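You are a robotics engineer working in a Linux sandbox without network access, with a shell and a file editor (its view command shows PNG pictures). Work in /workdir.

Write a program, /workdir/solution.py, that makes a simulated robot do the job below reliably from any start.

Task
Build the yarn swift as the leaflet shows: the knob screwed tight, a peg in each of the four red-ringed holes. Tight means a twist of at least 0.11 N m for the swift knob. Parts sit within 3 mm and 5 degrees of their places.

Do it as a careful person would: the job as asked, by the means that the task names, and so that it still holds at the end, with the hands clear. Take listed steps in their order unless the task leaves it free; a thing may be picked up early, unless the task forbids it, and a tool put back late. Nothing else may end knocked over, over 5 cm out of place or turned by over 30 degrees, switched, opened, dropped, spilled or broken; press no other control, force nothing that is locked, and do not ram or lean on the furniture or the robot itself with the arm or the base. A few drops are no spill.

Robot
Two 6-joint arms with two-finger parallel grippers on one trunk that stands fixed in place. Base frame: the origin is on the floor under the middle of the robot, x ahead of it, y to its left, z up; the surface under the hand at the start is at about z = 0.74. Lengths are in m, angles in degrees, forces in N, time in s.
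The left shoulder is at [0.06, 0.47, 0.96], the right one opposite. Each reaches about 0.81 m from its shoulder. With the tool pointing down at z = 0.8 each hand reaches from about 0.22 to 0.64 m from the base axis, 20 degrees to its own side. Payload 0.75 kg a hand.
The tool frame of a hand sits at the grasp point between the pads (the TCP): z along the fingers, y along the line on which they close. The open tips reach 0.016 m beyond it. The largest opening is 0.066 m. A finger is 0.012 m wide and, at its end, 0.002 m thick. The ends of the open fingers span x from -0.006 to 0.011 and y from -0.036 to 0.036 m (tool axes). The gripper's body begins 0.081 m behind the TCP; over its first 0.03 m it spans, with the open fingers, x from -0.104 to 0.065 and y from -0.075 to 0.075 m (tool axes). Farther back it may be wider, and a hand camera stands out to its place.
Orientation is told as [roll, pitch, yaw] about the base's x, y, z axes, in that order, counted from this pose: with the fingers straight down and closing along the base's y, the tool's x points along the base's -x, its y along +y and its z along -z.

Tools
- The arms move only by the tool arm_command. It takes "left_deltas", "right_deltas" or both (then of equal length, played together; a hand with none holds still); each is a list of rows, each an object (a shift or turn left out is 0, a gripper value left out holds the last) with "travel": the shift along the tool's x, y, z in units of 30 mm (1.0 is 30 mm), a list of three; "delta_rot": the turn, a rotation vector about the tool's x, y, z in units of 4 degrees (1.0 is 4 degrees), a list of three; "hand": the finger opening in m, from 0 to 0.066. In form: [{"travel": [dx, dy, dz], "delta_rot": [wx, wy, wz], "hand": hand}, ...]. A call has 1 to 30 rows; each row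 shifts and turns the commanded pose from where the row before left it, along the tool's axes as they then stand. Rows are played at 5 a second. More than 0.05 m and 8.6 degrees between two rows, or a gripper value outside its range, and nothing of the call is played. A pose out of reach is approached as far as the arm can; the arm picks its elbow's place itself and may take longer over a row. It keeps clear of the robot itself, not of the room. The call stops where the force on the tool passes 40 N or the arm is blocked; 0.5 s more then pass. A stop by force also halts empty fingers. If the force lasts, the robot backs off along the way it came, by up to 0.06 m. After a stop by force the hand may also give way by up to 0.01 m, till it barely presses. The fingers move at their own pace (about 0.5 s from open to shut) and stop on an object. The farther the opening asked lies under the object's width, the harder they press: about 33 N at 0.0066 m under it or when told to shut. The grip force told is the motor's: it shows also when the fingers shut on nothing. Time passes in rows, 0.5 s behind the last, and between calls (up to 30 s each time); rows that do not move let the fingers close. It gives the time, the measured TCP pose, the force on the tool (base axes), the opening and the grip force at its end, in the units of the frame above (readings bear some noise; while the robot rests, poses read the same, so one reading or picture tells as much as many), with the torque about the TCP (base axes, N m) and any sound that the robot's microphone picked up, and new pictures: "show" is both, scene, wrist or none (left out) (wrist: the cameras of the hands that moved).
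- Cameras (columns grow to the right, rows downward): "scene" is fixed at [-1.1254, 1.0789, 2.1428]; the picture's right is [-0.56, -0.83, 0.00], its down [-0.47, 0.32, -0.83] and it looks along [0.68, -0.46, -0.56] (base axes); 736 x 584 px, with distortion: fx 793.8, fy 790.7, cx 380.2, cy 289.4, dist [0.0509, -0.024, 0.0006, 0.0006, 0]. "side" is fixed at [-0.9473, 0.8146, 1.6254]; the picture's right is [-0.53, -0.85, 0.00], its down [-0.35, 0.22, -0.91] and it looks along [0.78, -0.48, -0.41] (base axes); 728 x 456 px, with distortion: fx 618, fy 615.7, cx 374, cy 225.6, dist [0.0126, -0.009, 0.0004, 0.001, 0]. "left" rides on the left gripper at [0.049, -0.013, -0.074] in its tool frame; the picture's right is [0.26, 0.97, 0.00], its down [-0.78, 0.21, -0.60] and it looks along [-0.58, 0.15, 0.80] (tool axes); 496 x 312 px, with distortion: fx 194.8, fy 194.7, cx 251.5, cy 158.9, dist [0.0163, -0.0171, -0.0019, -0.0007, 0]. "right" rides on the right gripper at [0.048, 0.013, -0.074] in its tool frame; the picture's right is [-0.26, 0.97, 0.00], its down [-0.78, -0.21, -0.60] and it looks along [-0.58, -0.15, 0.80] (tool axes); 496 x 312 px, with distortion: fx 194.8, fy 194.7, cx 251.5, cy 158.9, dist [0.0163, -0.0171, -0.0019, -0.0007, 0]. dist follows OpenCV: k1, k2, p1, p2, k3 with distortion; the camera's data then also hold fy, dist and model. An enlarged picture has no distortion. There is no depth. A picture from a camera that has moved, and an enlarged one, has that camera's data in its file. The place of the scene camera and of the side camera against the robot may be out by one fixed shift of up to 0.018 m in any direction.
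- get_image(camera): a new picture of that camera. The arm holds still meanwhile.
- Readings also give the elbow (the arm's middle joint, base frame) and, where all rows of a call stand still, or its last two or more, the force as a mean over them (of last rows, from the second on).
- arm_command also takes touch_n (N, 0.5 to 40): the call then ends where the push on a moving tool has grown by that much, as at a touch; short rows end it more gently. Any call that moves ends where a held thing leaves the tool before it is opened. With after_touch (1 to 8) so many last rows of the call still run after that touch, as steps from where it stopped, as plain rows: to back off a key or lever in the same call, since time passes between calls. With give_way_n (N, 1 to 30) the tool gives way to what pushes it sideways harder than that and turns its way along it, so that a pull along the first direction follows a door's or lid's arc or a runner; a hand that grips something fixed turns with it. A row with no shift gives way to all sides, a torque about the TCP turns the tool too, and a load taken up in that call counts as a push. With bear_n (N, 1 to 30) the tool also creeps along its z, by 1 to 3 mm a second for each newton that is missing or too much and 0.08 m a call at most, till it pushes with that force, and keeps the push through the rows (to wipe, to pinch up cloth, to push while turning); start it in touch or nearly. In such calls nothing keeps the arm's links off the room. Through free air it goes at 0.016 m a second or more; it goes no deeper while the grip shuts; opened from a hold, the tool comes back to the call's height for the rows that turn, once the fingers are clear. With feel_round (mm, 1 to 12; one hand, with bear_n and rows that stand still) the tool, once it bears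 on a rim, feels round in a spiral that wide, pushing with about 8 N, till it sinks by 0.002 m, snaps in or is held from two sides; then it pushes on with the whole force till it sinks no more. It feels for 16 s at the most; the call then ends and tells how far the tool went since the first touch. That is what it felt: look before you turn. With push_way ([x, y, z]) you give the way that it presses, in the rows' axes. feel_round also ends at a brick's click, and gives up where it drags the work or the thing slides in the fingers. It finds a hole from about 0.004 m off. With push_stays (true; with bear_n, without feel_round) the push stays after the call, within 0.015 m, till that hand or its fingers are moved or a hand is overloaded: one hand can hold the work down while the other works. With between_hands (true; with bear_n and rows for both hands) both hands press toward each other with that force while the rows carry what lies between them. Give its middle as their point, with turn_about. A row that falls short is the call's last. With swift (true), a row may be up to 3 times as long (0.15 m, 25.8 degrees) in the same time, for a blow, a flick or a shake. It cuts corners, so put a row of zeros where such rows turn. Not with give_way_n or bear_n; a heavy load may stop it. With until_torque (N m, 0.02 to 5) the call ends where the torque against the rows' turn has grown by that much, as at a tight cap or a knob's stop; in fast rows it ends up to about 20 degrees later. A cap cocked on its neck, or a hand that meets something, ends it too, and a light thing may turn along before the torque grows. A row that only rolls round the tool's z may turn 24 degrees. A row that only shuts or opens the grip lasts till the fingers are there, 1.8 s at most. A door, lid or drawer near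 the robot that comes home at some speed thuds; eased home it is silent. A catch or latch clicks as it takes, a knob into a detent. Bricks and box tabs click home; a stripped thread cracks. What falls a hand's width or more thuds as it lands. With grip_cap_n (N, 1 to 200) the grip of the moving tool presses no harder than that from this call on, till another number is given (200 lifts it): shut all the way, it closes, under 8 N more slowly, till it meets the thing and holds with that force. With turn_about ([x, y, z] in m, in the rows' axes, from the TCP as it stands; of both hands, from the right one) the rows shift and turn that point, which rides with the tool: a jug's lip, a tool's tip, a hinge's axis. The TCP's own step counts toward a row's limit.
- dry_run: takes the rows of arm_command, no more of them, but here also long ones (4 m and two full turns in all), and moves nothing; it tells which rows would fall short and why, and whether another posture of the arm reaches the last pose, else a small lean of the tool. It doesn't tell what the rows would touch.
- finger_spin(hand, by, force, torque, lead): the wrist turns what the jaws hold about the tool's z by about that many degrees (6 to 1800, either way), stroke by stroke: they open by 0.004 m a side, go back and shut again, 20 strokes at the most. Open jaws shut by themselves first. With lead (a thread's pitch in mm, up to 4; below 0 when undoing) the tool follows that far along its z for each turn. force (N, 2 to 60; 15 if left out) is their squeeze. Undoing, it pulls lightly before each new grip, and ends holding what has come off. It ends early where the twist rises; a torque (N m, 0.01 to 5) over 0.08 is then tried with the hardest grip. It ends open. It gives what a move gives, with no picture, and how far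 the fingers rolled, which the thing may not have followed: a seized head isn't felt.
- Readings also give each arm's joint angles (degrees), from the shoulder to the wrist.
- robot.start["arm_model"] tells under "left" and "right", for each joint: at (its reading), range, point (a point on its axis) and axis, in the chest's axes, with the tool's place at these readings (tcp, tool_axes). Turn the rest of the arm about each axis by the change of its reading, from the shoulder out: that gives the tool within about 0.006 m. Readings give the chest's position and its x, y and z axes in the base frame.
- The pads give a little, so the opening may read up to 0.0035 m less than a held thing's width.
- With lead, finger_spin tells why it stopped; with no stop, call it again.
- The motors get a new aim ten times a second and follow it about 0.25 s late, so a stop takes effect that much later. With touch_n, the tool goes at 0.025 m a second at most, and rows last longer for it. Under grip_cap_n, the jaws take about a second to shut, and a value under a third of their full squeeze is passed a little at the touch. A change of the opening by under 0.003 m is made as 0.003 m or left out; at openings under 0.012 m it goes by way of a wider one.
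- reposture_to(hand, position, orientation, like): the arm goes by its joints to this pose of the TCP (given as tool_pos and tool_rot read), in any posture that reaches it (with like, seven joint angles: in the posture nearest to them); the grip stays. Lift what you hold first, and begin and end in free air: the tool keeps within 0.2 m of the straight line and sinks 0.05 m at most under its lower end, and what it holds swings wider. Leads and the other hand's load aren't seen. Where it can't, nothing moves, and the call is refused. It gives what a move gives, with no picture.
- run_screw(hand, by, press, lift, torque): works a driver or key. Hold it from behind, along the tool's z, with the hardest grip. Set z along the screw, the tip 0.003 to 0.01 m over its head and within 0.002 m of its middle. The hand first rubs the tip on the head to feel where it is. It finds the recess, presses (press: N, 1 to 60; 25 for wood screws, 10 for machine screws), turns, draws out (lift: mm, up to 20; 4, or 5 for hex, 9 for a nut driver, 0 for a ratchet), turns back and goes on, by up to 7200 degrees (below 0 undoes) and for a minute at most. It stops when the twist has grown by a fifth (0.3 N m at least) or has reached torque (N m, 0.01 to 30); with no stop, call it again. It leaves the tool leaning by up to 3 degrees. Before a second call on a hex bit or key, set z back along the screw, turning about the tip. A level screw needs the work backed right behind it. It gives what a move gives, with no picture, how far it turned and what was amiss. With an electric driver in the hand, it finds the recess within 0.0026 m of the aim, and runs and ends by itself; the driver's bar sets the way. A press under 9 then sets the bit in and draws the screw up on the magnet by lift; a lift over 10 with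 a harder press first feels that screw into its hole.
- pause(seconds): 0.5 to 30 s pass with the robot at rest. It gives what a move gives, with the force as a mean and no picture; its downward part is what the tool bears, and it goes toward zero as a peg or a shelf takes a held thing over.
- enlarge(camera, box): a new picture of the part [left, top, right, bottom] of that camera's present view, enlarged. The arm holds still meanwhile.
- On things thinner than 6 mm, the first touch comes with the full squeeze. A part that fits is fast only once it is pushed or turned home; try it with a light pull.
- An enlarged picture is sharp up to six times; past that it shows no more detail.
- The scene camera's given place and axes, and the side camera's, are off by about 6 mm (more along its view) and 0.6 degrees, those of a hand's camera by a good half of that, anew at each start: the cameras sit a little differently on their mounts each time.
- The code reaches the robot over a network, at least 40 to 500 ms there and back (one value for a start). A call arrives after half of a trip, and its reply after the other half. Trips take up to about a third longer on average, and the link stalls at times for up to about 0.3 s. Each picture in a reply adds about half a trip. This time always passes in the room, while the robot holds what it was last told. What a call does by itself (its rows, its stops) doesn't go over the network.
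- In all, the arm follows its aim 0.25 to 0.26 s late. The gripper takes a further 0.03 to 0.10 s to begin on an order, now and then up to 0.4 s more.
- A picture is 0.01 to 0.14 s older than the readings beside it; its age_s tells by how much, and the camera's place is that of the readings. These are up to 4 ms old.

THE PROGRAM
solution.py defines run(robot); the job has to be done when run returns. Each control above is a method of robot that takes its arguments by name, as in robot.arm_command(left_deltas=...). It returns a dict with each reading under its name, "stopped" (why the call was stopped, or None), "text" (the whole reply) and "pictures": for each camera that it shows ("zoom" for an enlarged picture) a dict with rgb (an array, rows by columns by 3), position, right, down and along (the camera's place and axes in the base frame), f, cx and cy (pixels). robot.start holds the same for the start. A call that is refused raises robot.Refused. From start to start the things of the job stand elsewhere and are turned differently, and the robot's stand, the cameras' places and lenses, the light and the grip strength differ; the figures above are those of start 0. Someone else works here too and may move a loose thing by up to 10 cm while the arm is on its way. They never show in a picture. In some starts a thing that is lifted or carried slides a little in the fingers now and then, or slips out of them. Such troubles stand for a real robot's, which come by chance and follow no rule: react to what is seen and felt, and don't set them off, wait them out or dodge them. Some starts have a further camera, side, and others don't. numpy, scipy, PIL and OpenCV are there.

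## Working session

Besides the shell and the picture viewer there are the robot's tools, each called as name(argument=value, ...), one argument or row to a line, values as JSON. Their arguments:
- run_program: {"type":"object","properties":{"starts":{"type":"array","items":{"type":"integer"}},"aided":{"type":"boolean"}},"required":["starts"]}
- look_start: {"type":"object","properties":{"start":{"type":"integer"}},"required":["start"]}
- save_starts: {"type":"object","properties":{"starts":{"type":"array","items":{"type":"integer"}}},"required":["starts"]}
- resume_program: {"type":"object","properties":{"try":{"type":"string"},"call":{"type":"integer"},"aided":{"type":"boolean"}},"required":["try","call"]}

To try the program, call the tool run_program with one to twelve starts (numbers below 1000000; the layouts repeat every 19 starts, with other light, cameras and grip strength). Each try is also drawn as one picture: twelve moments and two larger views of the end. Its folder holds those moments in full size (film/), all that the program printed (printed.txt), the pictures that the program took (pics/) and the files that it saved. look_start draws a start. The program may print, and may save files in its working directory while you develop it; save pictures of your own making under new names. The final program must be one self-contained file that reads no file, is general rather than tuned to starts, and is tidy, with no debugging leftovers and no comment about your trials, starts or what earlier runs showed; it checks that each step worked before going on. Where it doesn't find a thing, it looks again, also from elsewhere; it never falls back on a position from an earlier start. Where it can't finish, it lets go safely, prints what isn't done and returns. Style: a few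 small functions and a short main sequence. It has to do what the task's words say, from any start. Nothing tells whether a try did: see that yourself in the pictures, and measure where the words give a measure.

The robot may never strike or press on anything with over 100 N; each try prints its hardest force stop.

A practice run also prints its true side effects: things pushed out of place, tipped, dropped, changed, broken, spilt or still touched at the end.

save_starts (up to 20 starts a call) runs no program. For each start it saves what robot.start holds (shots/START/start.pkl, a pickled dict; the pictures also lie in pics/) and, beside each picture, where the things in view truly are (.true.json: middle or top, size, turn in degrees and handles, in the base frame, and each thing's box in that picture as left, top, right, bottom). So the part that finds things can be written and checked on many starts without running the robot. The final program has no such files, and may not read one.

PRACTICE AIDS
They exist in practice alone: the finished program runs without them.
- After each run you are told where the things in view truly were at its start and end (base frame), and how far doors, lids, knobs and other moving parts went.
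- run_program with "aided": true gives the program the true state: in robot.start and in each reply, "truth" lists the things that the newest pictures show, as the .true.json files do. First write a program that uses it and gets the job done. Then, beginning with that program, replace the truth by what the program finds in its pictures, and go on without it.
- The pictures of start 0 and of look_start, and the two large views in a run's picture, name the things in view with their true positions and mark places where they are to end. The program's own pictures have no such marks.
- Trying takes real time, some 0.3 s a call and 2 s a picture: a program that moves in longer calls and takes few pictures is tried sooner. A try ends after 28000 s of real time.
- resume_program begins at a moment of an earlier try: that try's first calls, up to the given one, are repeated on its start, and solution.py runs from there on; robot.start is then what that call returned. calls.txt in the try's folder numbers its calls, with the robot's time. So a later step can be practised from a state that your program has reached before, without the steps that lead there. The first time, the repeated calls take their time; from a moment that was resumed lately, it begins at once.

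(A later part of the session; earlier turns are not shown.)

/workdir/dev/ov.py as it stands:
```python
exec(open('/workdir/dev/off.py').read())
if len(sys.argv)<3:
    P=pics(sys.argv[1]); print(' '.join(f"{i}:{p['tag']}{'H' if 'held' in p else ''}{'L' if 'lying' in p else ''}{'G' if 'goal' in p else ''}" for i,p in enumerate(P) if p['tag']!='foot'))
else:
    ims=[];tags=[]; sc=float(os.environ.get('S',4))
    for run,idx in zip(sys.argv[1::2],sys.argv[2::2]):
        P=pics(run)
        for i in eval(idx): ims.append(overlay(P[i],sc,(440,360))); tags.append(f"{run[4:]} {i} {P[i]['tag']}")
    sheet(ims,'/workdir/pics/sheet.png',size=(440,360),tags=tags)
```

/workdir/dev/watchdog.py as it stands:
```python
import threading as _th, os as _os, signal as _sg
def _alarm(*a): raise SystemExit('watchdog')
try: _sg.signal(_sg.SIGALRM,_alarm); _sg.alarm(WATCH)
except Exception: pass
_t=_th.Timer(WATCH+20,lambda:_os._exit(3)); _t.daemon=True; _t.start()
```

```bash
cd /workdir; sed -n 1,420p dev/main.py
```

```text
# ----------------------------------------------------------------- finding

WORK = upright((0.421, -0.03, BENCH), 55 * DEG)     # where both hands reach and the swift turns clear of everything
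LEGS, ARMS, TIP = 0.022, 0.042, 0.07                # heights: top of the legs, bottom of the arms, spindle's tip
HOLE = upright((0.15, 0, 0.016), np.pi)             # a ringed hole in the swift's frame, heading inwards
RACK = [upright((x, -0.035, 0.01)) for x in (-0.09, -0.03, 0.03, 0.09)]     # the pegs' places in their tray
LOOKOUTS = {'left': [(0.5, 0.33, -105), (0.5, 0.44, -105), (0.44, 0.2, -105), (0.44, 0.3, -20),
                     (0.42, 0.05, -105), (0.42, 0.05, -20)],
            'right': [(0.44, -0.29, 100), (0.44, -0.19, 100), (0.44, -0.39, 100), (0.44, -0.25, 15),
                      (0.44, -0.03, 100), (0.44, -0.03, 15)]}


def sight_foot(arm, view, poses, shifts, step):
    score, T = view.search(FOOT, poses, shifts, step)
    T, share = view.fit(FOOT, T, (0.02, 0.02, 0.02, 0.1, 0.1, 0.1), (12, 8, 6, 4, 3, 2, 2), by_colour=True)
    if score > 0.42 and share > 0.5:
        arm.sightings.append((view.joints, np.linalg.inv(view.camera) @ T))
        arm.calibrate()
        return True


def survey(arm):
    """Finds the foot and calibrates the arm on it, looking from many sides."""
    arm.sightings, arm.offsets, arm.mount = [], np.zeros(6), arm.told_mount
    for point in WORK[:3, 3] + [(0, 0.04, 0), (0.1, 0.1, 0), (-0.07, 0.13, 0), (0.12, -0.05, 0)]:
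        if sight_foot(arm, arm.look_at(point, 0.34), turns(upright(point), range(0, 90, 5)), grid(0.18, 0.012), 0.012):
            break
    else:
        raise Trouble('the foot is not in sight')
    for distance, swing, lean in ((0.26, 0, 0), (0.2, 60, 0), (0.28, 90, 15), (0.19, 0, 0),
                                  (0.2, -60, 0), (0.28, -90, 15), (0.3, -30, 25), (0.19, 20, 28)):
        view = arm.look_at(arm.foot[:3, 3], distance, swing * DEG, lean * DEG)
        sight_foot(arm, view, turns(arm.foot, range(-9, 10, 3)), grid(0.04, 0.008), 0.008)
    if len(arm.sightings) < 7:
        raise Trouble('the foot has gone out of sight')


def locate_foot(arm, view, span=0.02, turn=3, covered=False):
    """Where the foot stands. It counts as unmoved unless another place fits the picture clearly better."""
    found = view.search(FOOT, turns(arm.foot, range(-turn, turn + 1, 3)), grid(span, 0.004), 0.005)[1]
    kept, moved = (view.fit(FOOT, T, (slack, slack, 1e-4, 1e-3, 1e-3, 0.05), by_colour=True)
                   for T, slack in ((arm.foot, 0.0004), (found, 0.0004 + span)))
    T, share = moved if moved[1] > max(kept[1] + 0.1, 0.3) else kept
    if share < 0.2 and not covered:
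        raise Trouble('the foot is not where it was')
    arm.foot = upright((*T[:2, 3], BENCH), heading(T))
    return arm.foot


def locate(view, shape, near, span=0.012, turn=0, height=0.003):
    """Where a part stands that is known to within `span` metres, `turn` degrees and `height` metres."""
    T = view.search(shape, turns(near, np.arange(-turn, turn + 0.1, 0.5)), grid(span, 0.002), 0.002, by_colour=False)[1]
    T, share = max((view.fit(shape, T @ frame((x, 0, 0)), (0.005, 0.005, height, 0.002, 0.002, 0.02))
                    for x in (0, 0.004, -0.004, 0.008, -0.008)), key=lambda fit: fit[1])
    if share < (0.25 if shape is SWIFT else 0.5):
        raise Trouble(f'the {shape.name} is not where it was')
    return upright(T[:3, 3], heading(T))


def scan(arm):
    """Pictures of the arm's side of the bench, from one lookout after another."""
    for x, y, yaw in LOOKOUTS[arm.side]:
        point = np.array([x, y, BENCH])
        yield point, arm.look_at(point, 0.37, arm.bearing(point) - yaw * DEG)


def likeliest(view, shape, point):
    """The score and pose of the best match for a loose part around `point`."""
    middle = upright(point + (0, 0, 0.004))
    if shape not in (PALE, DARK):
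        return view.search(shape, [frame(shift) @ middle for shift in grid(0.16, 0.08)], grid(0.04, 0.003), 0.0035)
    score, T = view.search(shape, turns(middle, range(-90, 90, 2)), grid(0.18, 0.008), 0.006)
    shifts = grid(0.012, 0.002, 0.08) @ T[:3, :3].T
    return score, view.search(shape, turns(T, np.arange(-3, 3.1, 0.5)), shifts, 0.002, by_colour=False)[1]


def find(arm, shape, swift=None):
    """Looks for a loose part, anywhere but on the swift, and makes sure of it from close by."""
    close, turn = (0.2, 2) if shape in (PALE, DARK) else (0.28, 0)
    for least in (0.78,) if shape is KNOB else (0.5, 0.35):
        for point, view in scan(arm):
            if swift is not None:
                view.hide_part(SWIFT, swift, 0.008)
            score, T = likeliest(view, shape, point)
            if score > least:
                with suppress(Trouble):
                    return locate(arm.look_at(T[:3, 3], close), shape, T, 0.016, turn)
    raise Trouble(f'the {shape.name} is not in sight')


def find_tray(arm):
    """The peg tray, with its rack on the side of negative y."""
    for point, view in scan(arm):
        score, T = view.search(TRAY, turns(upright(point), range(-90, 90, 4)), grid(0.2, 0.008), 0.008)
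        T = view.fit(TRAY, T, (0.01, 0.01, 0.0002, 0.001, 0.001, 0.1), (8, 6, 4, 3), by_colour=True)[0]
        if score > 0.55:
            T, rack = upright(T[:3, 3], heading(T)), grid(0, 0.005, 0.1) + (0, -0.035, 0.02)
            return min(turns(T, (0, 180)), key=lambda T: view.colour(grey, place(T, rack)))
    raise Trouble('the peg tray is not in sight')


def locate_swift(arm, near):
    """The crossed arms, heading along the end of the pale one that is nearest to the heading of `near`."""
    view = arm.look_at(near[:3, 3], 0.33)
    T = view.search(SWIFT, turns(near, range(0, 90, 2)), grid(0.024, 0.004), 0.004, by_colour=False)[1]
    T = locate(view, SWIFT, T, 0.006, 2, 0.0002)
    T = max(turns(T, (0, 90)), key=lambda T: view.colour(blond, place(T, grid(0, 0.005, 0.1) + (0, 0, 0.016))))
    view.hide_part(SWIFT, T, 0.003)
    arm.foot = upright((*T[:2, 3], BENCH), heading(T))     # legs that do not show lie under the arms
    locate_foot(arm, view, 0.002, 45, covered=True)
    return facing(T, heading(near), np.pi)


def locate_peg(view, near):
    """A peg in the rack, by its head against the grey tray."""
    score, T = view.search(SEATED_PEG, [near], grid(0.008, 0.002), 0.002)
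    T = view.fit(SEATED_PEG, T, (0.005, 0.005, 1e-4, 1e-3, 1e-3, 1e-3), by_colour=True)[0]
    if score < 0.33 or np.linalg.norm(between(near, T)[:2]) > 0.007:
        raise Trouble('the peg is not in its place in the rack')
    return upright(T[:3, 3], heading(near))


def locate_ring(view, near, span):
    score, T = view.search(RING, [near], grid(span, 0.001), 0.0012)
    if score < 0.1:
        raise Trouble('the red ring is not in sight')
    return T


def inspect_hole(arm, hole):
    """Whether a ringed hole is 'empty' (it shows, and the ring behind it), or its peg 'askew' or 'upright'."""
    view = arm.look_at(hole[:3, 3] + (0, 0, 0.05), 0.22, 0, 25 * DEG)
    T, points = locate_ring(view, hole, 0.016), ring(0.0088, 0)
    far_side = points[points @ unit(view.eye(T) * (1, 1, 0)) < -0.006]
    if 3 * view.colour(scarlet, place(T, far_side)) + view.colour(black, place(T, grid(0.003, 0.001))) > 2.8:
        return 'empty'
    share = view.fit(SEATED_PEG, raised(T, -0.014), (0.001, 0.001, 0.002, 0.02, 0.02, 0.001), (4, 3, 2, 2))[1]
    return 'upright' if share > 0.42 else 'askew'


def in_hand(arm):
    """Takes a picture and finds in it how the part lies in the hand; the part is then left out of the view."""
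    view, shape = arm.look(), arm.load
    pads, before = view.tool @ frame((0.004, 0, 0.01)), view.tool @ arm.held
    poses = [pads @ frame(turn=(0, angle * DEG, 0)) @ np.linalg.inv(pads) @ before
             for angle in np.arange(-shape.sway, shape.sway + 1, 1.5)]
    slides = grid(0.005, 0.00125, 0.0075)[:, [1, 2, 0]] + (0, 0, 0.0075)
    T = view.search(shape, poses, slides @ view.tool[:3, :3].T, 0.001, by_colour=False)[1]
    slack = np.array((0.004, 0.002, 0.003, 0.005, 0.0005 + 0.002 * shape.sway, 0.005))
    kept = view.fit(shape, before, slack / 8, (5, 3, 2, 2))
    moved = max((view.fit(shape, start, slack, (5, 3, 2, 2)) for start in (before, T)), key=lambda fit: fit[1])
    T, share = moved if moved[1] - kept[1] > min(60 * np.linalg.norm((moved[0] - kept[0])[:3, 3]), 0.2) else kept
    if share < 0.25:
        raise Trouble(f'the {shape.name} does not sit right in the hand')
    view.hide_part(shape, T, 0.0005)
    arm.held = np.linalg.inv(view.tool) @ T
    return view


# ---------------------------------------------------------------- handling

# The hand from its tips up, in the tool's frame: from what z on it spans which x, and how far y goes beyond the pads.
HAND_STEPS = np.array([(0.018, -0.007, 0.011, 0.005), (0.0, -0.014, 0.014, 0.013), (-0.016, -0.02, 0.02, 0.02),
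                       (-0.035, -0.03, 0.03, 0.03), (-0.063, 0.0, 0.067, 0.01), (-0.081, -0.04, 0.04, 0.052),
                       (-0.105, -0.104, 0.067, 0.052)])


def rim(length, width, height):
    """Points along the upper edges of a box."""
    points = grid(width, 0.004, length - width)
    return points[(np.abs(points) > (length - 0.003, width - 0.003, 1)).any(axis=1)] + (0, 0, height)


def obstacles(foot, tray, pegs, swift=None):
    """Points on the things that the hand has to keep clear of, the robot's own deck among them."""
    peg = np.vstack([ring(0.009, z, count=12) for z in np.arange(0.106, 0, -0.01)])
    parts = [rim(0.18, 0.6, z) for z in (0.78, 0.805, 0.833)]
    parts += [place(foot, leg) for leg in crossed([rim(0.14, 0.02, LEGS)])]
    parts += [place(tray, rim(0.124 + wall, 0.08 + wall, 0.024)) for wall in (0, 0.004)]
    parts += [place(tray @ T, peg) for T in pegs]
    return np.vstack(parts + [place(swift, slat) for slat in crossed([rim(0.22, 0.016, 0.016)]) if swift is not None])


def choose_grip(arm, point, yaw, opening, obstacles, leans=(0, 10, 20, 28, 36)):
    """The tool pose at `point` that keeps clear of the obstacles, leans least and heads nearest to `yaw`."""
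    bottom, back, front, side = HAND_STEPS.T

    def room(T):
        x, y, z = place(np.linalg.inv(T), obstacles).T[:, :, None]
        gap = np.max([back - x, x - front, np.abs(y) - side - opening / 2, z - bottom], axis=0).min()
        return ramp(gap, -0.003, 0.006) * arm.reaches(raised(T, 0.04))

    poses = [pointing(point, arm.bearing(point) + swing * DEG, lean * DEG)
             for swing in range(-130, 131, 5) for lean in leans]
    best = max(poses, key=lambda T: np.sqrt(room(T)) - 0.04 * abs(heading(T) - yaw) - (1 + T[2, 2]))
    if not room(best):
        raise Trouble('the hand cannot get at the part')
    return best


def close_on(arm, part, grip, width, care=0.001):
    """Sinks the open hand to `grip`, a pose in the part's frame, and shuts it."""
    if arm.lower(part, np.linalg.inv(grip), mouth=0.012, care=care) > 0.008:
        raise Trouble('something is in the way of the fingers')
    arm.play([], hand=0.0)
    if abs(arm.opening() + 0.0013 - width) > 0.003:
        raise Trouble('the fingers have missed')


def lift(arm, shape, part, grip):
    close_on(arm, part, grip, shape.width)
    arm.load, arm.held, arm.origin = shape, np.linalg.inv(arm.pose()) @ part, part
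    arm.held[1, 3], bite = 0, arm.held[2, 3]
    arm.rise(0.035)
    in_hand(arm)
    if shape is not PEG and arm.held[2, 3] > bite + 0.007:
        raise Trouble(f'the {shape.name} is sliding out of the fingers')


def take_round(arm, shape, part, obstacles):
    """Looks at the collar or knob once more from just above, grips it and lifts it."""
    point, opening = part[:3, 3] + (0, 0, 0.022), shape.width + 0.013
    tool = choose_grip(arm, point, arm.bearing(point), opening, obstacles)
    part = upright(part[:3, 3], heading(tool))
    arm.travel(raised(tool, 0.06), hand=opening)
    lift(arm, shape, locate(arm.look(), shape, part, height=0.002), np.linalg.inv(part) @ tool)


def take_slat(arm, shape, off_centre):
    """Finds an arm of the swift, makes sure that its red rings face up, and lifts it."""
    slat = find(arm, shape)
    slat, grip = facing(slat, arm.bearing(slat[:3, 3]), np.pi), pointing((-off_centre, 0, 0.0195), 0, 17 * DEG)
    arm.travel(raised(slat @ grip, 0.06), hand=shape.width + 0.013)
    view, along = arm.look(), grid(0.008, 0.001, 0.04) @ slat[:3, :3].T
    if view.search(RING, [slat @ HOLE], along, 0.0012)[0] < 0.25:
        raise Trouble(f'the {shape.name} lies the wrong way up')
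    lift(arm, shape, locate(view, shape, slat, height=0.002), grip)


def carry(arm, goal):
    """Brings the part in the hand to `goal`.

    The long arms stay low over their tray and keep away from the leaflet; a peg goes round those that stand."""
    height, tool = 0.91, goal @ np.linalg.inv(arm.held)
    if arm.load in (PALE, DARK):
        for y in arm.pose()[1, 3], goal[1, 3]:
            height = 0.83 if y > 0.2 else 0.9
            arm.go(upright((0.41, max(y, 0.12), height - 0.02)) @ np.linalg.inv(arm.held))
    by_way_of = [frame((0.32, -0.26, height) - tool[:3, 3]) @ tool] * (arm.load is PEG)
    arm.travel(*by_way_of, tool, height=height)


def release(arm, margin=0.015):
    arm.load = None
    arm.play([], hand=min(arm.opening() + margin, OPEN))
    arm.rise(0.05)


def put_on_spindle(arm, goal, mouth, home, sits, below=None, wiggles=6):
    """Lines the part in the hand up over the foot, and lowers it until it `sits` within a range of heights over `goal`.

    `below` is the shape and pose of what is on the spindle already and hides the foot."""
    hover = BENCH + TIP + 0.022 - goal[2, 3]
    carry(arm, raised(goal, hover + 0.008))
    for nudge in (0, -0.0015, 0.0015):
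        arm.go(raised(goal, hover) @ np.linalg.inv(arm.held), step=0.012)
        view = in_hand(arm)
        if below:
            view.hide_part(*below, 0.003)
        foot = locate_foot(arm, view, covered=bool(below))
        goal = upright((*foot[:2, 3], goal[2, 3]), heading(goal))
        arm.lower(goal @ frame((nudge, 0, 0)), arm.held, mouth, wiggles=wiggles, home=home)
        in_hand(arm)
        left = between(goal, arm.pose() @ arm.held)[2]
        if sits[0] < left < sits[1]:
            return
        arm.rise(hover - left - 0.01)
    raise Trouble(f'the {arm.load.name} does not go onto the spindle')


def press_on(arm, slat, home, wiggles):
    """Presses one arm of the swift down and level with a fingertip on either side of the spindle.

    It is wiggled until it is less than `home` too high; returns how much that is in the end."""
    below = facing(slat @ upright((0, 0, 0.012), 90 * DEG), arm.bearing(slat[:3, 3]), np.pi)
    tips = pointing((0.004, 0, 0.0165), 0)
    arm.travel(raised(below @ tips, 0.04), height=0.85, hand=0.05)
    left = arm.lower(below, np.linalg.inv(tips), mouth=0.02, care=0.001, wiggles=wiggles, home=home + 0.004) - 0.004
    arm.rise(0.03)
    return left


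def square_up(arm, slat):
    """Grips an arm that is wedged askew in the notch, and works it upright."""
    slat, grip = facing(slat, arm.bearing(slat[:3, 3]), np.pi), pointing((-0.026, 0, 0.0225), 0, 10 * DEG)
    arm.travel(raised(slat @ grip, 0.05), height=0.85, hand=0.046)
    close_on(arm, slat, grip, DARK.width + 0.002)
    for width in (0.003, 0.005, 0.006):
        arm.play([arm.inverse(frame(shift) @ arm.commanded()) - arm.offsets for shift in width * WIGGLE])
        if arm.opening() < DARK.width:
            break
    release(arm)


def slide(arm, part, goal):
    """Slides the gripped thing over the bench, from the pose `part` to `goal`."""
    held = np.linalg.inv(arm.pose()) @ part
    arm.go(raised(goal, 0.005) @ np.linalg.inv(held), step=0.008)
    for _ in range(2):
        off = between(goal, arm.pose() @ held) * (1, 1, 0, 0, 0, 1)
        arm.go(arm.commanded() @ held @ frame(-off[:3], -off[3:]) @ np.linalg.inv(held), step=0.004)


def screw_tight(arm, height):
    """Turns the gripped knob clockwise, stroke by stroke, until it holds a twist well above the one asked for."""
    for _ in range(16):
        if arm.roll(135 * DEG, 12, until_torque=0.2):
            for _ in range(12):
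                arm.roll(arm.aim[5] + 3 * DEG)
                if arm.twist() > 0.25:
                    return
        arm.play([], hand=KNOB.width + 0.01)
        arm.roll(-135 * DEG)
        arm.go(raised(arm.commanded(), (height - arm.pose()[2, 3]) / 2), hand=0.0)
        if abs(arm.opening() + 0.002 - KNOB.width) > 0.003:
            raise Trouble('the knob is not on the spindle')
    raise Trouble('the knob does not get tight')


def grip_knob(arm, swift):
    seat, grip = upright(swift[:3, 3] + (0, 0, 0.018), arm.bearing(swift[:3, 3])), pointing((0, 0, 0.0215), 0)
    arm.travel(raised(seat @ grip, 0.05), height=0.88, hand=0.048)
    close_on(arm, seat, grip, KNOB.width)


def turn_swift(arm, swift, by):
    """Turns the swift with the open fingers astride the arm along which it heads."""
    def fork(angle):
        point = place(upright(swift[:3, 3], angle), (0.11, 0, 0.021))[0]
        return arm.leaning(point, 7 * DEG) @ upright(yaw=wrap(arm.bearing(point) - angle - np.pi))

    start = heading(swift)
    arm.travel(arm.within_reach(raised(fork(start), 0.04)), hand=0.05)
    if arm.lower(fork(start) @ pointing((0, 0, 0), 0), pointing((0, 0, 0), 0), mouth=0.012, care=0.002) > 0.006:
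        raise Trouble('the fingers do not get astride the arm')
    arm.play([], hand=0.034)
    arm.go(*map(fork, np.linspace(start, start + by + 0.07 * np.sign(by), 10)), step=0.008)
    release(arm)


def put_in_ring(arm, near):
    """Puts the peg in the hand into the ringed hole near `near`. The arm of the swift gives a little under it."""
    carry(arm, raised(near, 0.045))
    for nudge in (0, -0.0015, 0.0015, 0):
        arm.go(raised(near, 0.03) @ np.linalg.inv(arm.held), step=0.012)
        view = in_hand(arm)
        T = view.fit(RING, locate_ring(view, near, 0.03), (0.005, 0.005, 0.0002, 0.002, 0.002, 0.002), (4, 3, 2, 2))[0]
        near = upright(T[:3, 3], heading(near))
        arm.lower(near @ frame((nudge, 0, -0.018)), arm.held, 0.018, wiggles=4, home=-0.003)
        view = in_hand(arm)
        shoulder = view.tool @ arm.held @ frame((0, 0, 0.014))
        off = between(shoulder, locate_ring(view, shoulder, 0.014))[:2]
        if np.linalg.norm(off) < 0.0045 and shoulder[2, 3] < near[2, 3]:
            return near
        arm.rise(0.025)
    raise Trouble('the peg does not go into its hole')


def settle_peg(arm, hole):
    """Tells how the peg in a hole stands. One that is wedged askew is first nudged upright, so that it drops home."""
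    state, grip = inspect_hole(arm, hole), pointing((0.003, 0, 0.04), 0)
    if state != 'askew':
        return state
    for T in turns(facing(hole, arm.bearing(hole[:3, 3]) - 45 * DEG, 90 * DEG), (0, 90)):
        arm.travel(T @ frame((-0.045, 0, 0)) @ grip, hand=OPEN)     # from the side, clear of the peg's head
        slide(arm, arm.pose(), T @ grip)
        arm.play([], hand=PEG.width + 0.004)
        release(arm, OPEN)
    return inspect_hole(arm, hole)


def let_go(arm):
    """Empties the hand after a trouble: what it still holds goes back to where it came from."""
    if arm.load and arm.opening() > arm.load.width - 0.005:
        with suppress(Trouble):
            if np.linalg.norm((arm.pose() @ arm.held - arm.origin)[:2, 3]) > 0.025:
                arm.rise(0.06)
                carry(arm, raised(arm.origin, 0.04))
            arm.lower(arm.origin, arm.held, mouth=0.016, wiggles=3 * (arm.load is PEG))
    release(arm)
    arm.park()


# ------------------------------------------------------------------- steps

class Job:
    """The steps of the leaflet. Each can be begun anew after a trouble."""

    def __init__(self, robot):
        self.left, self.right = Arm(robot, 'left'), Arm(robot, 'right')
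        self.swift = self.first = None      # the crossed arms, and their heading for the first peg
        self.spot = -140 * DEG              # the direction from the spindle in which the pegs are put in
        self.knob_on, self.rings_tried = False, set()

    def set_foot(self, arm, leeway=(0.005, 0.008, 6 * DEG)):
        """Slides the foot by one of its legs to the work spot."""
        survey(arm)
        for _ in range(4):
            foot = facing(arm.foot, arm.bearing(arm.foot[:3, 3]), 90 * DEG)
            goal = facing(WORK, heading(foot), 90 * DEG)
            if (np.abs([*(foot - goal)[:2, 3], heading(foot) - heading(goal)]) < leeway).all():
                return
            grips = [pointing((-0.045 - lean / 1000, 0, 0.026), 0, lean * DEG) for lean in range(0, 45, 3)]
            grip = next((g for g in grips if all(arm.reaches(raised(T @ g, 0.03)) for T in (foot, goal))), grips[-1])
            arm.travel(raised(foot @ grip, 0.04), height=0.87, hand=OPEN)
            close_on(arm, foot, grip, 0.041, care=0.003)
            slide(arm, foot, goal)
            release(arm)
```

```bash
cd /workdir; sed -n 420,600p dev/main.py; cat dev/logs.py; cat dev/t44.py; cat dev/t45.py; cat dev/off.py
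```

```text
            release(arm)
            arm.foot = goal
            locate_foot(arm, arm.look_at(WORK[:3, 3], 0.24), 0.04, 12)
        raise Trouble('the foot does not stay at the work spot')

    def fit_collar(self, arm):
        self.set_foot(arm, (0.025, 0.025, 28 * DEG))
        others = obstacles(arm.foot, find_tray(arm), RACK)
        take_round(arm, COLLAR, find(arm, COLLAR), others)
        goal = upright(arm.foot[:3, 3] + (0, 0, LEGS), arm.bearing(WORK[:3, 3]))
        put_on_spindle(arm, goal, mouth=0.038, home=0.003, sits=(-0.005, 0.0045))
        release(arm)

    def fit_pale_arm(self, arm):
        locate_foot(arm, arm.look_at(WORK[:3, 3], 0.26), 0.06, 15)
        take_slat(arm, PALE, 0.016)
        self.swift = upright(arm.foot[:3, 3] + (0, 0, ARMS), -11 * DEG)
        put_on_spindle(arm, self.swift, mouth=0.018, home=0.003, sits=(-0.005, 0.008))
        release(arm)

    def fit_dark_arm(self, arm):
        view = arm.look_at(self.swift[:3, 3], 0.25)
        self.swift = locate(view, PALE, self.swift, 0.02, 10, 0.0002)
        view.hide_part(PALE, self.swift, 0.003)
        self.swift[:2, 3] = locate_foot(arm, view, 0.04, 12)[:2, 3]
        take_slat(arm, DARK, 0.025)
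        put_on_spindle(arm, self.swift @ upright(yaw=-90 * DEG), mouth=0.016, home=0.005, sits=(-0.005, 0.012),
                       below=(PALE, self.swift), wiggles=4)
        release(arm)

    def join_arms(self, arm):
        """Presses the dark arm down until it is flush with the pale one."""
        for _ in range(3):
            self.swift = locate_swift(arm, self.swift)
            dark, level = self.swift @ upright(yaw=90 * DEG), press_on(arm, self.swift, 0.006, 3)
            if level < 0.0075 and press_on(arm, dark, level + 0.0015, 2) < level + 0.002:
                return
            square_up(arm, dark)
        raise Trouble('the arms do not sit in each other')

    def turn(self, arm, by):
        turn_swift(arm, facing(self.swift, self.spot - min(by, 0), 90 * DEG), by)
        self.swift = locate_swift(arm, self.swift @ upright(yaw=by / 2))

    def take_knob(self, arm):
        """Turns the swift's arms out of the way if need be, and picks the knob up."""
        try:
            knob = find(arm, KNOB, self.swift)
        except Trouble:
            self.turn(arm, -45 * DEG)
            knob = find(arm, KNOB, self.swift)
        x, y = between(self.swift, knob)[:2]
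        if min(abs(x), abs(y)) < 0.06 and np.hypot(x, y) < 0.28:
            self.turn(arm, wrap(np.arctan2(y, x) + 45 * DEG, 90 * DEG))
        take_round(arm, KNOB, knob, obstacles(arm.foot, find_tray(arm), RACK, self.swift))

    def fit_knob(self, arm):
        self.swift = locate_swift(arm, self.swift)
        seat = upright(self.swift[:3, 3] + (0, 0, 0.016), arm.bearing(WORK[:3, 3]))
        if not self.knob_on or arm.look().colour(coal, place(seat, ring(0.008, 0.026))) < 0.5:
            self.take_knob(arm)
            put_on_spindle(arm, seat, mouth=0.012, home=0.006, sits=(0.0025, 0.011),
                           below=(SWIFT, self.swift), wiggles=2)
            self.knob_on, arm.load = True, None
            if arm.pose()[2, 2] > -0.995:      # a leaning hand cannot turn it
                release(arm)
        if arm.opening() > KNOB.width:
            grip_knob(arm, self.swift)
        screw_tight(arm, seat[2, 3] + 0.0235)
        self.swift[:2, 3] = arm.pose()[:2, 3]
        release(arm, OPEN)

    def centre_swift(self, arm):
        """Slides the swift back by its knob if it has wandered from where its arms turn clear of everything."""
        self.swift = locate_swift(arm, self.swift)
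        if np.linalg.norm((self.swift - WORK)[:2, 3]) > 0.009:
            grip_knob(arm, self.swift)
            slide(arm, upright(self.swift[:3, 3]), upright((*WORK[:2, 3], self.swift[2, 3])))
            release(arm)
            self.swift[:2, 3] = WORK[:2, 3]
            self.swift = locate_swift(arm, self.swift)

    def bring_ring(self, arm, number):
        """Turns a ring to the spot where the pegs are put in. The arms lie over the legs, exactly so in the end."""
        self.centre_swift(arm)
        self.spot = heading(facing(arm.foot, self.spot, 90 * DEG))
        if self.first is None:
            self.first = heading(facing(arm.foot, heading(self.swift), 90 * DEG))
        for tries in range(6):
            by = wrap(heading(facing(arm.foot, self.first - number * 90 * DEG, 90 * DEG)) - heading(self.swift))
            if abs(by) < (1 + tries / 2 if len(self.rings_tried) > 2 else 8) * DEG:
                return facing(self.swift, self.spot, 90 * DEG) @ HOLE
            self.turn(arm, np.clip(by, -95 * DEG, 45 * DEG))
        raise Trouble('the swift does not turn')

    def take_peg(self, arm, number):
        """Takes a peg from the first place in the rack that has one."""
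        tray = find_tray(arm)
        for k in np.roll(range(4), -number):
            peg, others = tray @ RACK[k], obstacles(arm.foot, tray, RACK[k + 1:])
            tool = choose_grip(arm, peg[:3, 3] + (0, 0, 0.06), heading(tray) + 90 * DEG, 0.032, others, (15,))
            arm.travel(raised(tool, 0.085), hand=0.032)
            with suppress(Trouble):
                peg = locate_peg(arm.look(), upright(peg[:3, 3], heading(tool)))
                break
        else:
            raise Trouble('no peg is left in the rack')
        lift(arm, PEG, peg, pointing((0, 0, 0.06), 0, 15 * DEG))

    def fit_peg(self, arm, number):
        hole = self.bring_ring(arm, number)
        if number not in self.rings_tried or settle_peg(arm, hole) == 'empty':
            self.take_peg(arm, number)
            self.rings_tried.add(number)
            hole = put_in_ring(arm, hole)
            release(arm)
            if settle_peg(arm, hole) == 'empty':
                raise Trouble('the peg is not in its hole')

    def check_pegs(self, arm):
        """Putting one peg in can jolt another askew, so all are looked at once more."""
        self.swift = locate_swift(arm, self.swift)
        for number in range(4):
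            direction = self.spot + heading(self.swift) - self.first + number * 90 * DEG
            if inspect_hole(arm, facing(self.swift, direction, 90 * DEG) @ HOLE) != 'upright':
                if settle_peg(arm, self.bring_ring(arm, number)) != 'upright':
                    raise Trouble('a peg does not stand upright in its hole')

    def attempt(self, arm, step, *arguments):
        """Does one step with one arm, the other parked; after a trouble it lets go and begins the step anew."""
        for _ in range(6):
            try:
                (self.right if arm is self.left else self.left).park()
                if arm.aim is None:
                    arm.park()
                arm.reposture(arm.aim)
                step(arm, *arguments)
                return True
            except Trouble as trouble:
                print(f'Trouble: {trouble}.')
                with suppress(Trouble):
                    let_go(arm)
        return False


def run(robot):
    job = Job(robot)
    steps = [('foot', job.left, job.set_foot), ('collar', job.right, job.fit_collar),
             ('pale arm', job.left, job.fit_pale_arm), ('dark arm', job.left, job.fit_dark_arm),
             ('joint', job.right, job.join_arms), ('knob', job.right, job.fit_knob),
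             *[(f'peg {k + 1}', job.right, job.fit_peg, k) for k in range(4)],
             ('last look', job.right, job.check_pegs)]
    for k, (name, *step) in enumerate(steps):
        if not job.attempt(*step):
            print('Not done:', ', '.join(name for name, *_ in steps[k:]))
            break
    for arm in (job.left, job.right):
        with suppress(Trouble):
            arm.park()
"""build a logging copy of the clean source: python3 dev/logs.py secs [extra dev files] -> solution.py"""
import sys
src=open('/workdir/dev/core.py').read()+open('/workdir/dev/tools.py').read()+open('/workdir/dev/main.py').read()
BEFORE=[
("if score > 0.42 and share","log('foot', round(score, 2), round(share, 2), desc(T))"),
("if len(arm.sightings) < 7","log('CAL', arm.side, desc(arm.foot), np.degrees(arm.offsets), mm(np.linalg.inv(arm.told_mount) @ arm.mount), round(arm.cost, 1), len(arm.sightings))"),
("if solved.cost > 50","self.cost = solved.cost"),
("if share < 0.2 and not covered","log('foot at', round(kept[1], 2), round(moved[1], 2), desc(T), mm(T) - mm(arm.foot)); PICS[-1]['lying'] = (FOOT.name, T, arm.foot)"),
("if share < (0.25 if shape is SWIFT","log('lying', shape.name, round(share, 2), desc(T)); PICS[-1]['lying'] = (shape.name, T, near)"),
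("if score > least","log('find', shape.name, round(score, 2), desc(T)); PICS[-1]['lying'] = (shape.name, T, T)"),
("if score > 0.55","log('tray', round(score, 2), desc(T)); PICS[-1]['lying'] = (TRAY.name, T, T)"),
("if score < 0.33","log('racked', round(score, 2), between(near, T)[:2] * 1000); PICS[-1]['lying'] = (PEG.name, T, near)"),
("if score < 0.1:","log('ring', round(score, 2), desc(T)); PICS[-1]['lying'] = (RING.name, T, near)"),
("if share < 0.25:","d = between(before, T); log('held', shape.name, round(share, 2), d[:3] * 1000, np.degrees(d[3:]), mm(np.linalg.inv(view.tool) @ T)); PICS[-1]['held'] = (shape.name, T, before)"),
("if view.search(RING, [slat","log('face', round(view.search(RING, [slat @ upright((0.15, 0, 0.016))], along, 0.0012)[0], 2)); PICS[-1]['lying'] = (shape.name, slat, slat)"),
("if not room(best)","log('grip', desc(best), round(room(best) * 9 - 3, 1))"),
("arm.lower(goal @ frame((nudge","PICS[-1]['goal'] = goal"),
("if sits[0] < left","log('SEAT', arm.load.name, 'nudge', nudge, 'left', round(left * 1000, 1), 'off', between(goal, arm.pose() @ arm.held)[:2] * 1000, 'F', arm.push())"),
("arm.rise(0.03)\n","log('PRESS', round(left * 1000, 1), arm.push())"),
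("if arm.opening() < DARK.width:","log('SQUARE', arm.opening())"),
("if arm.twist() > 0.25","log('creep', arm.twist())"),
("arm.lower(near @ frame((nudge","PICS[-1]['goal'] = near"),
("if np.linalg.norm(off) < 0.0045","log('SEAT peg', nudge, 'off', off * 1000, 'F', arm.push(), desc(near))"),
("if 3 * view.colour(scarlet, place(T, far_side))","log('hole', round(view.colour(scarlet, place(T, far_side)), 2), round(view.colour(black, place(T, grid(0.003, 0.001))), 2))"),
("return 'upright' if share","log('UPRIGHT', round(share, 2)); PICS[-1]['held'] = (SEATED_PEG.name, raised(T, -0.014), raised(T, -0.014))"),
("if abs(by) < (","log('by', round(by / DEG, 1))"),
("print(f'Trouble","log('TROUBLE', trouble, arm.reply['t'])"),
("if not job.attempt","log('==', name, job.left.reply['t'], job.right.reply['t'], round(time.time() - T0)); TAG[0] = name"),
]
for anchor,line in BEFORE:
    assert src.count(anchor)==1,(anchor,src.count(anchor))
    i=src.rindex('\n',0,src.index(anchor))+1; rest=src[i:]; ind=len(rest)-len(rest.lstrip(' '))
    src=src[:i]+' '*ind+line+'\n'+src[i:]
extra=''.join(open(f'/workdir/dev/{f}.py').read() for f in sys.argv[2:])
open('/workdir/solution.py','w').write(f'WATCH={sys.argv[1]}\n'+open('/workdir/dev/watchdog.py').read()+src+extra+open('/workdir/dev/tail.py').read())
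exec(open('/workdir/dev/off.py').read())
P=pics(sys.argv[1]); ims=[];tags=[]
for i in eval(sys.argv[2]):
    d=P[i]; v=view_of(d); T=d['held'][1]; S=5
    pads=v.tool@frame((0.004,0,0.01)); out=[]
    for a in range(-15,16,3):
        U=pads@frame(turn=(0,a*DEG,0))@np.linalg.inv(pads)@v.tool@np.linalg.inv(P[eval(sys.argv[2])[0]]['tool'])@P[eval(sys.argv[2])[0]]['held'][1]
        F,s=v.fit(PEG,U,(0.004,0.002,0.003,0.005,0.0005,0.005),(5,3,2,2)); out.append((s,a,F))
    print(i,[(a,round(float(s),2)) for s,a,F in out]); s,a,F=max(out,key=lambda o:o[0]); print('   ',a,mm(np.linalg.inv(v.tool)@F),mm(np.linalg.inv(v.tool)@T))
    im=cv2.resize((255*(v.rgb/255.)**0.75).astype(np.uint8),None,fx=S,fy=S,interpolation=cv2.INTER_CUBIC)
    im=draw(v,PEG,T,S,im=im,step=0.001); im=draw(v,PEG,F,S,(0,0,255),im=im,step=0.001)
    ims.append(crop(im,(250,130),320,700,S)); tags.append(f'{i}')
cv2.imwrite('/workdir/pics/sheet.png',np.hstack(ims)[:,:,::-1])
exec(open('/workdir/dev/off.py').read())
P=pics(sys.argv[1]); ims=[]
for i in eval(sys.argv[2]):
    d=P[i]; v=view_of(d); T=d['held'][1]; S=3
    v.rgb=(255*(v.rgb/255.)**0.75).astype(np.uint8)
    im=cv2.resize(masked(v),None,fx=S,fy=S,interpolation=cv2.INTER_CUBIC)
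    im=draw(v,PEG,T,S,im=im,step=0.001)
    ims.append(im[50*S:,190*S:330*S])
cv2.imwrite('/workdir/pics/sheet.png',np.hstack(ims)[:,:,::-1])
"""offline helpers"""
import sys,pickle,json,glob,os; sys.path.insert(0,'/workdir/dev')
exec(open('/workdir/dev/core.py').read())
from sheet import sheet
from lay import things
np.set_printoptions(precision=2,suppress=True,linewidth=220)
def mm(T): return np.round(T[:3,3]*1000,1)
def desc(T): return f'{mm(T)} yaw {heading(T) / DEG:.1f} tilt {np.degrees(T[:2, 2] * np.sign(T[2, 2])).round(1)}'
def view_of(d):
    K=d['lens']; v=View(dict(rgb=d['rgb'],f=K[0,0],fy=K[1,1],cx=K[0,2],cy=K[1,2],dist=np.zeros(5)),d["joints"],d["tool"],d["camera"],d.get("bench")); v.d=d; [v.hide(place(v.tool,f)) for f in fingers(d['opening'])]; return v
def pics(run): return pickle.load(open(f'/workdir/runs/{run}/pics.pkl','rb'))
def draw(v,shape,T,scale=2,col=(0,255,0),im=None,step=0.002,found=False):
    if im is None: im=cv2.resize(v.rgb.astype(np.uint8),None,fx=scale,fy=scale,interpolation=cv2.INTER_CUBIC)
    U=v.pixels(place(T,shape.outline((np.linalg.inv(T)@v.camera)[:3,3],step)[0]))
    for us,c in ((U,col),)+(((v.edges(shape,T,2)[1],(255,0,255)),) if found else ()):
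        for u in us:
            if np.abs(u).max()<1500: cv2.circle(im,tuple(np.round(((u+0.5)*scale-0.5)*16).astype(int).tolist()),10,c,-1,cv2.LINE_AA,4)
    return im
def masked(v):
    im=v.rgb.copy(); cs,_=cv2.findContours(v.free,cv2.RETR_LIST,cv2.CHAIN_APPROX_NONE); cv2.drawContours(im,cs,-1,(255,0,0),1); return im
def tpose(t): return upright((*t['centre'][:2],t['foot_top_z'][0]),t.get('yaw',0)*DEG)
def crop(im,u,w,h,scale=2):
    x,y=((np.array(u)+0.5)*scale).astype(int); im=cv2.copyMakeBorder(im,h,h,w,w,0); return im[y+h//2:y+h//2+h,x+w//2:x+w//2+w].copy()
SH={s.name:s for s in (FOOT,COLLAR,PALE,DARK,KNOB,PEG,RING,SWIFT,TRAY)}
def overlay(d,scale=4,size=(480,400),at=None):
    v=view_of(d); im=cv2.resize((255*(v.rgb/255.)**0.75).astype(np.uint8),None,fx=scale,fy=scale,interpolation=cv2.INTER_CUBIC); c=at
    for k in ('held','lying'):
        if k in d:
            n,T,_=d[k]; im=draw(v,SH[n],T,scale,im=im,step=0.003); c=v.pixels(place(T,[0,0,0.01]))[0] if c is None else c
    if 'goal' in d:
        for u in v.pixels(place(d['goal'],ring(0.0045,0,count=16))): cv2.circle(im,tuple(((u+.5)*scale-.5).round().astype(int).tolist()),1,(255,0,0),-1)
    return crop(im,(250,120) if c is None else c,*size,scale)
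```

```bash
cd /workdir; python3 dev/ov.py 052_start98 | tail -30; grep -n -i "peg\|lower\|in_hand" runs/052_start98/printed.txt | tail -70
```

```text
10:collar 11:collar 12:collar 13:collar 14:collar 15:collar 16:collar 17:collar 18:collar 19:collarL 20:collarL 21:collarL 22:collarL 23:collarH 24:collarHLG 25:collarH 26:pale armL 27:pale armL 28:pale armL 29:pale armL 30:pale armH 31:pale armHLG 32:pale armH 33:dark armL 34:dark armL 35:dark armL 36:dark armL 37:dark armH 38:dark armHLG 39:dark armH 40:jointL 41:knobL 42:knobL 43:knobL 44:knobL 45:knobL 46:knobL 47:knobL 48:knobL 49:knobL 50:knobL 51:knobL 52:knobL 53:knobH 54:knobHLG 55:knobH 56:peg 1L 57:peg 1L 58:peg 1L 59:peg 1L 60:peg 1H 61:peg 1HLG 62:peg 1HL 63:peg 1HL 64:peg 2L 65:peg 2L 66:peg 2L 67:peg 2L 68:peg 2H 69:peg 2HLG 70:peg 2HL 71:peg 2HL 72:peg 3L 73:peg 3L 74:peg 3L 75:peg 3L 76:peg 3H 77:peg 3HLG 78:peg 3HL 79:peg 3HL 80:peg 4L 81:peg 4L 82:peg 4L 83:peg 4L 84:peg 4H 85:peg 4HLG 86:peg 4HL 87:peg 4HLG 88:peg 4HL 89:peg 4HLG 90:peg 4HL 91:peg 4HLG 92:peg 4HL 93:peg 4L 94:peg 4L 95:peg 4L 96:peg 4L 97:peg 4L 98:peg 4L 99:peg 4L 100:peg 4L 101:peg 4L 102:peg 4L 103:peg 4L 104:peg 4L 105:peg 4L 106:peg 4L 107:peg 4L 108:peg 4L 109:peg 4L 110:peg 4L 111:peg 4L 112:peg 4L 113:peg 4L 114:peg 4L 115:peg 4L 116:peg 4L 117:peg 4L 118:peg 4L 119:peg 4L 120:peg 4L 121:peg 4L 122:peg 4L 123:peg 4L 124:peg 4L 125:peg 4L 126:peg 4L 127:peg 4L
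2:Trouble: the peg does not go into its hole.
3:Trouble: no peg is left in the rack.
4:Trouble: no peg is left in the rack.
5:Trouble: no peg is left in the rack.
6:Trouble: no peg is left in the rack.
7:Trouble: no peg is left in the rack.
8:Not done: peg 4, last look
```

```bash
cd /workdir; ls runs/052_start98 | head -20; cat dev/tools.py | head -60; S=4 python3 dev/ov.py 052_start98 "[84,85,86,87,88,89,90,91,92]"
```

```text
calls.txt
film
film.png
log.txt
pics
pics.pkl
printed.txt
rec.pkl
solution.py


# ---- dev only
import pickle, time
np.set_printoptions(precision=2, suppress=True, linewidth=220)
LOG = open('log.txt', 'w'); PICS = []; REC = []
def log(*a): print(*a, file=LOG, flush=True)
def dump(): pickle.dump(PICS, open('pics.pkl', 'wb')); pickle.dump(REC, open('rec.pkl', 'wb'))
def mm(T): return np.round(T[:3, 3] * 1000, 1)
def desc(T): return f'{mm(T)} yaw {heading(T) / DEG:.1f} tilt {np.degrees(T[:2, 2] * np.sign(T[2, 2])).round(1)}'
TAG = ['']
_look = Arm.look
def look(self):
    v = _look(self); PICS.append(dict(tag=TAG[0], side=self.side, rgb=v.rgb.astype(np.uint8), lens=v.lens, joints=v.joints, tool=v.tool, camera=v.camera, opening=self.opening(), mount=self.mount, bench=self.bench, offsets=self.offsets)); return v
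Arm.look = look
_play = Arm.play
def play(self, path, *a, **k):
    _play(self, path, *a, **k); r = self.reply; s = self.side; cmd = self.forward(self.aim + self.offsets)[0]; T = self.pose(); dq = np.degrees(self.aim - self.inverse(self.reading()))
    REC.append(dict(side=s, aim=self.aim, q=self.inverse(self.reading()), t=r['t'], force=r[s + '_force'], tag=TAG[0], jr=np.array(r[s + '_joint angles'])[JOINTS], T=T, cmd=cmd))
    log('  ', s[0], len(path), r['t'], 'at', desc(T), 'lag', np.round((T - cmd)[:3, 3] * 1000, 1), dq.round(1), 'F', r[s + '_force'], 'open', r[s + '_opening'], r['stopped'] or '', 'SHORT' if 'out of reach' in r['text'] else '')
Arm.play = play
def truth(robot, name): return [t for t in robot.start.get('truth', []) if t['name'] == name]
_roll = Arm.roll
def roll(self, angle, pace=23, **limits):
    stop = _roll(self, angle, pace, **limits)
    if limits: log('stroke', desc(self.pose()), self.twist(), self.opening(), round(self.aim[5] / DEG), stop)
    return stop
Arm.roll = roll
```

View /workdir/pics/sheet.png

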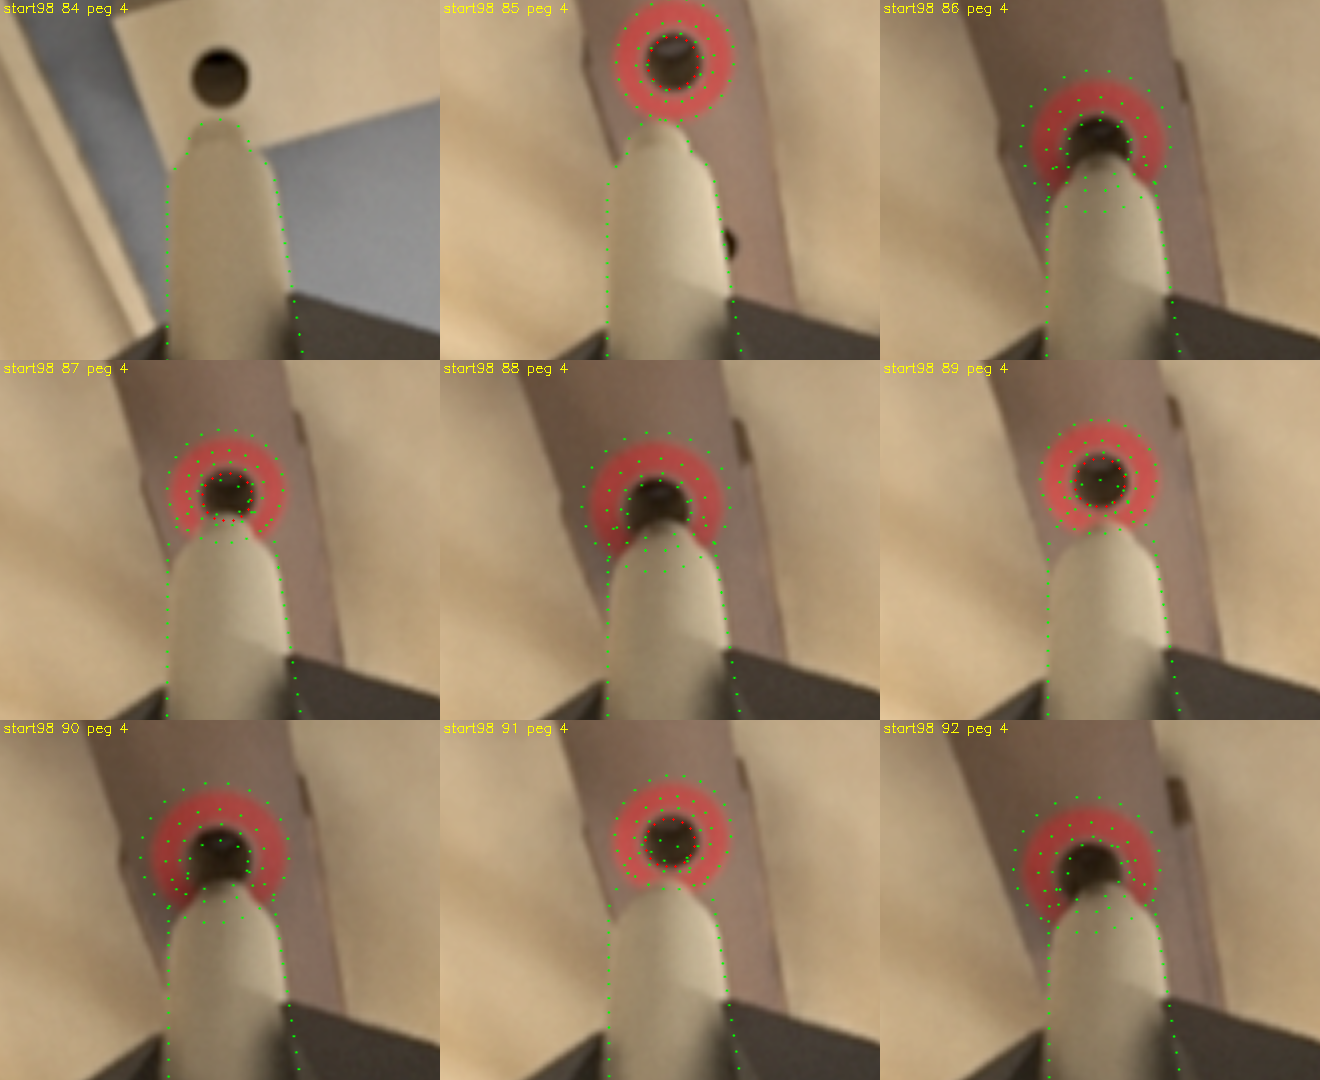

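```bash
cd /workdir; python3 dev/t45.py 052_start98 "[85,87,91]"; grep -n "held peg\|SEAT peg" runs/052_start98/log.txt | tail -14
```

```text
789:SEAT peg 0 off [-1.41  0.12] F 2.4 [ 317.  -144.1  797.6] yaw 49.9 tilt [0. 0.]
856:held peg 0.55 [-0.25  0.16 -0.2 ] [ 0.01 -0.    0.  ] [17.9  0.2 57.6]
859:held peg 0.71 [ 0.2   0.12 -1.49] [ 0.08 -0.    0.  ] [18.1  0.3 59.1]
894:held peg 0.55 [ 0.51  0.22 -0.11] [0.24 0.   0.  ] [17.6  0.5 59.3]
896:SEAT peg 0 off [-7.71  1.27] F 8.1 [ 316.7 -143.   797.6] yaw 49.3 tilt [0. 0.]
900:held peg 0.52 [-0.06 -0.07  0.06] [-0. -0. -0.] [17.7  0.4 59.2]
932:held peg 0.49 [ 1.18 -0.05 -0.22] [-0.02 -0.   -0.  ] [16.6  0.4 59.8]
934:SEAT peg -0.0015 off [-7.71  1.25] F 6.3 [ 316.7 -142.9  797.6] yaw 49.3 tilt [0. 0.]
938:held peg 0.5 [ 0.11 -0.01 -0.09] [-0. -0. -0.] [16.5  0.4 59.9]
974:held peg 0.46 [1.04 0.08 0.12] [ 0.1   0.   -0.01] [15.5  0.5 60. ]
976:SEAT peg 0.0015 off [-9.11  1.4 ] F 5.2 [ 317.1 -143.3  797.6] yaw 49.3 tilt [0. 0.]
980:held peg 0.46 [ 0.32 -0.28 -0.13] [-0.14  0.   -0.01] [15.2  0.2 60.2]
1015:held peg 0.39 [ 0.14 -0.04  0.39] [ 0.  0. -0.] [15.   0.1 59.9]
1017:SEAT peg 0 off [-7.81 -0.14] F 7.1 [ 316.7 -142.9  797.6] yaw 49.3 tilt [0. 0.]
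```

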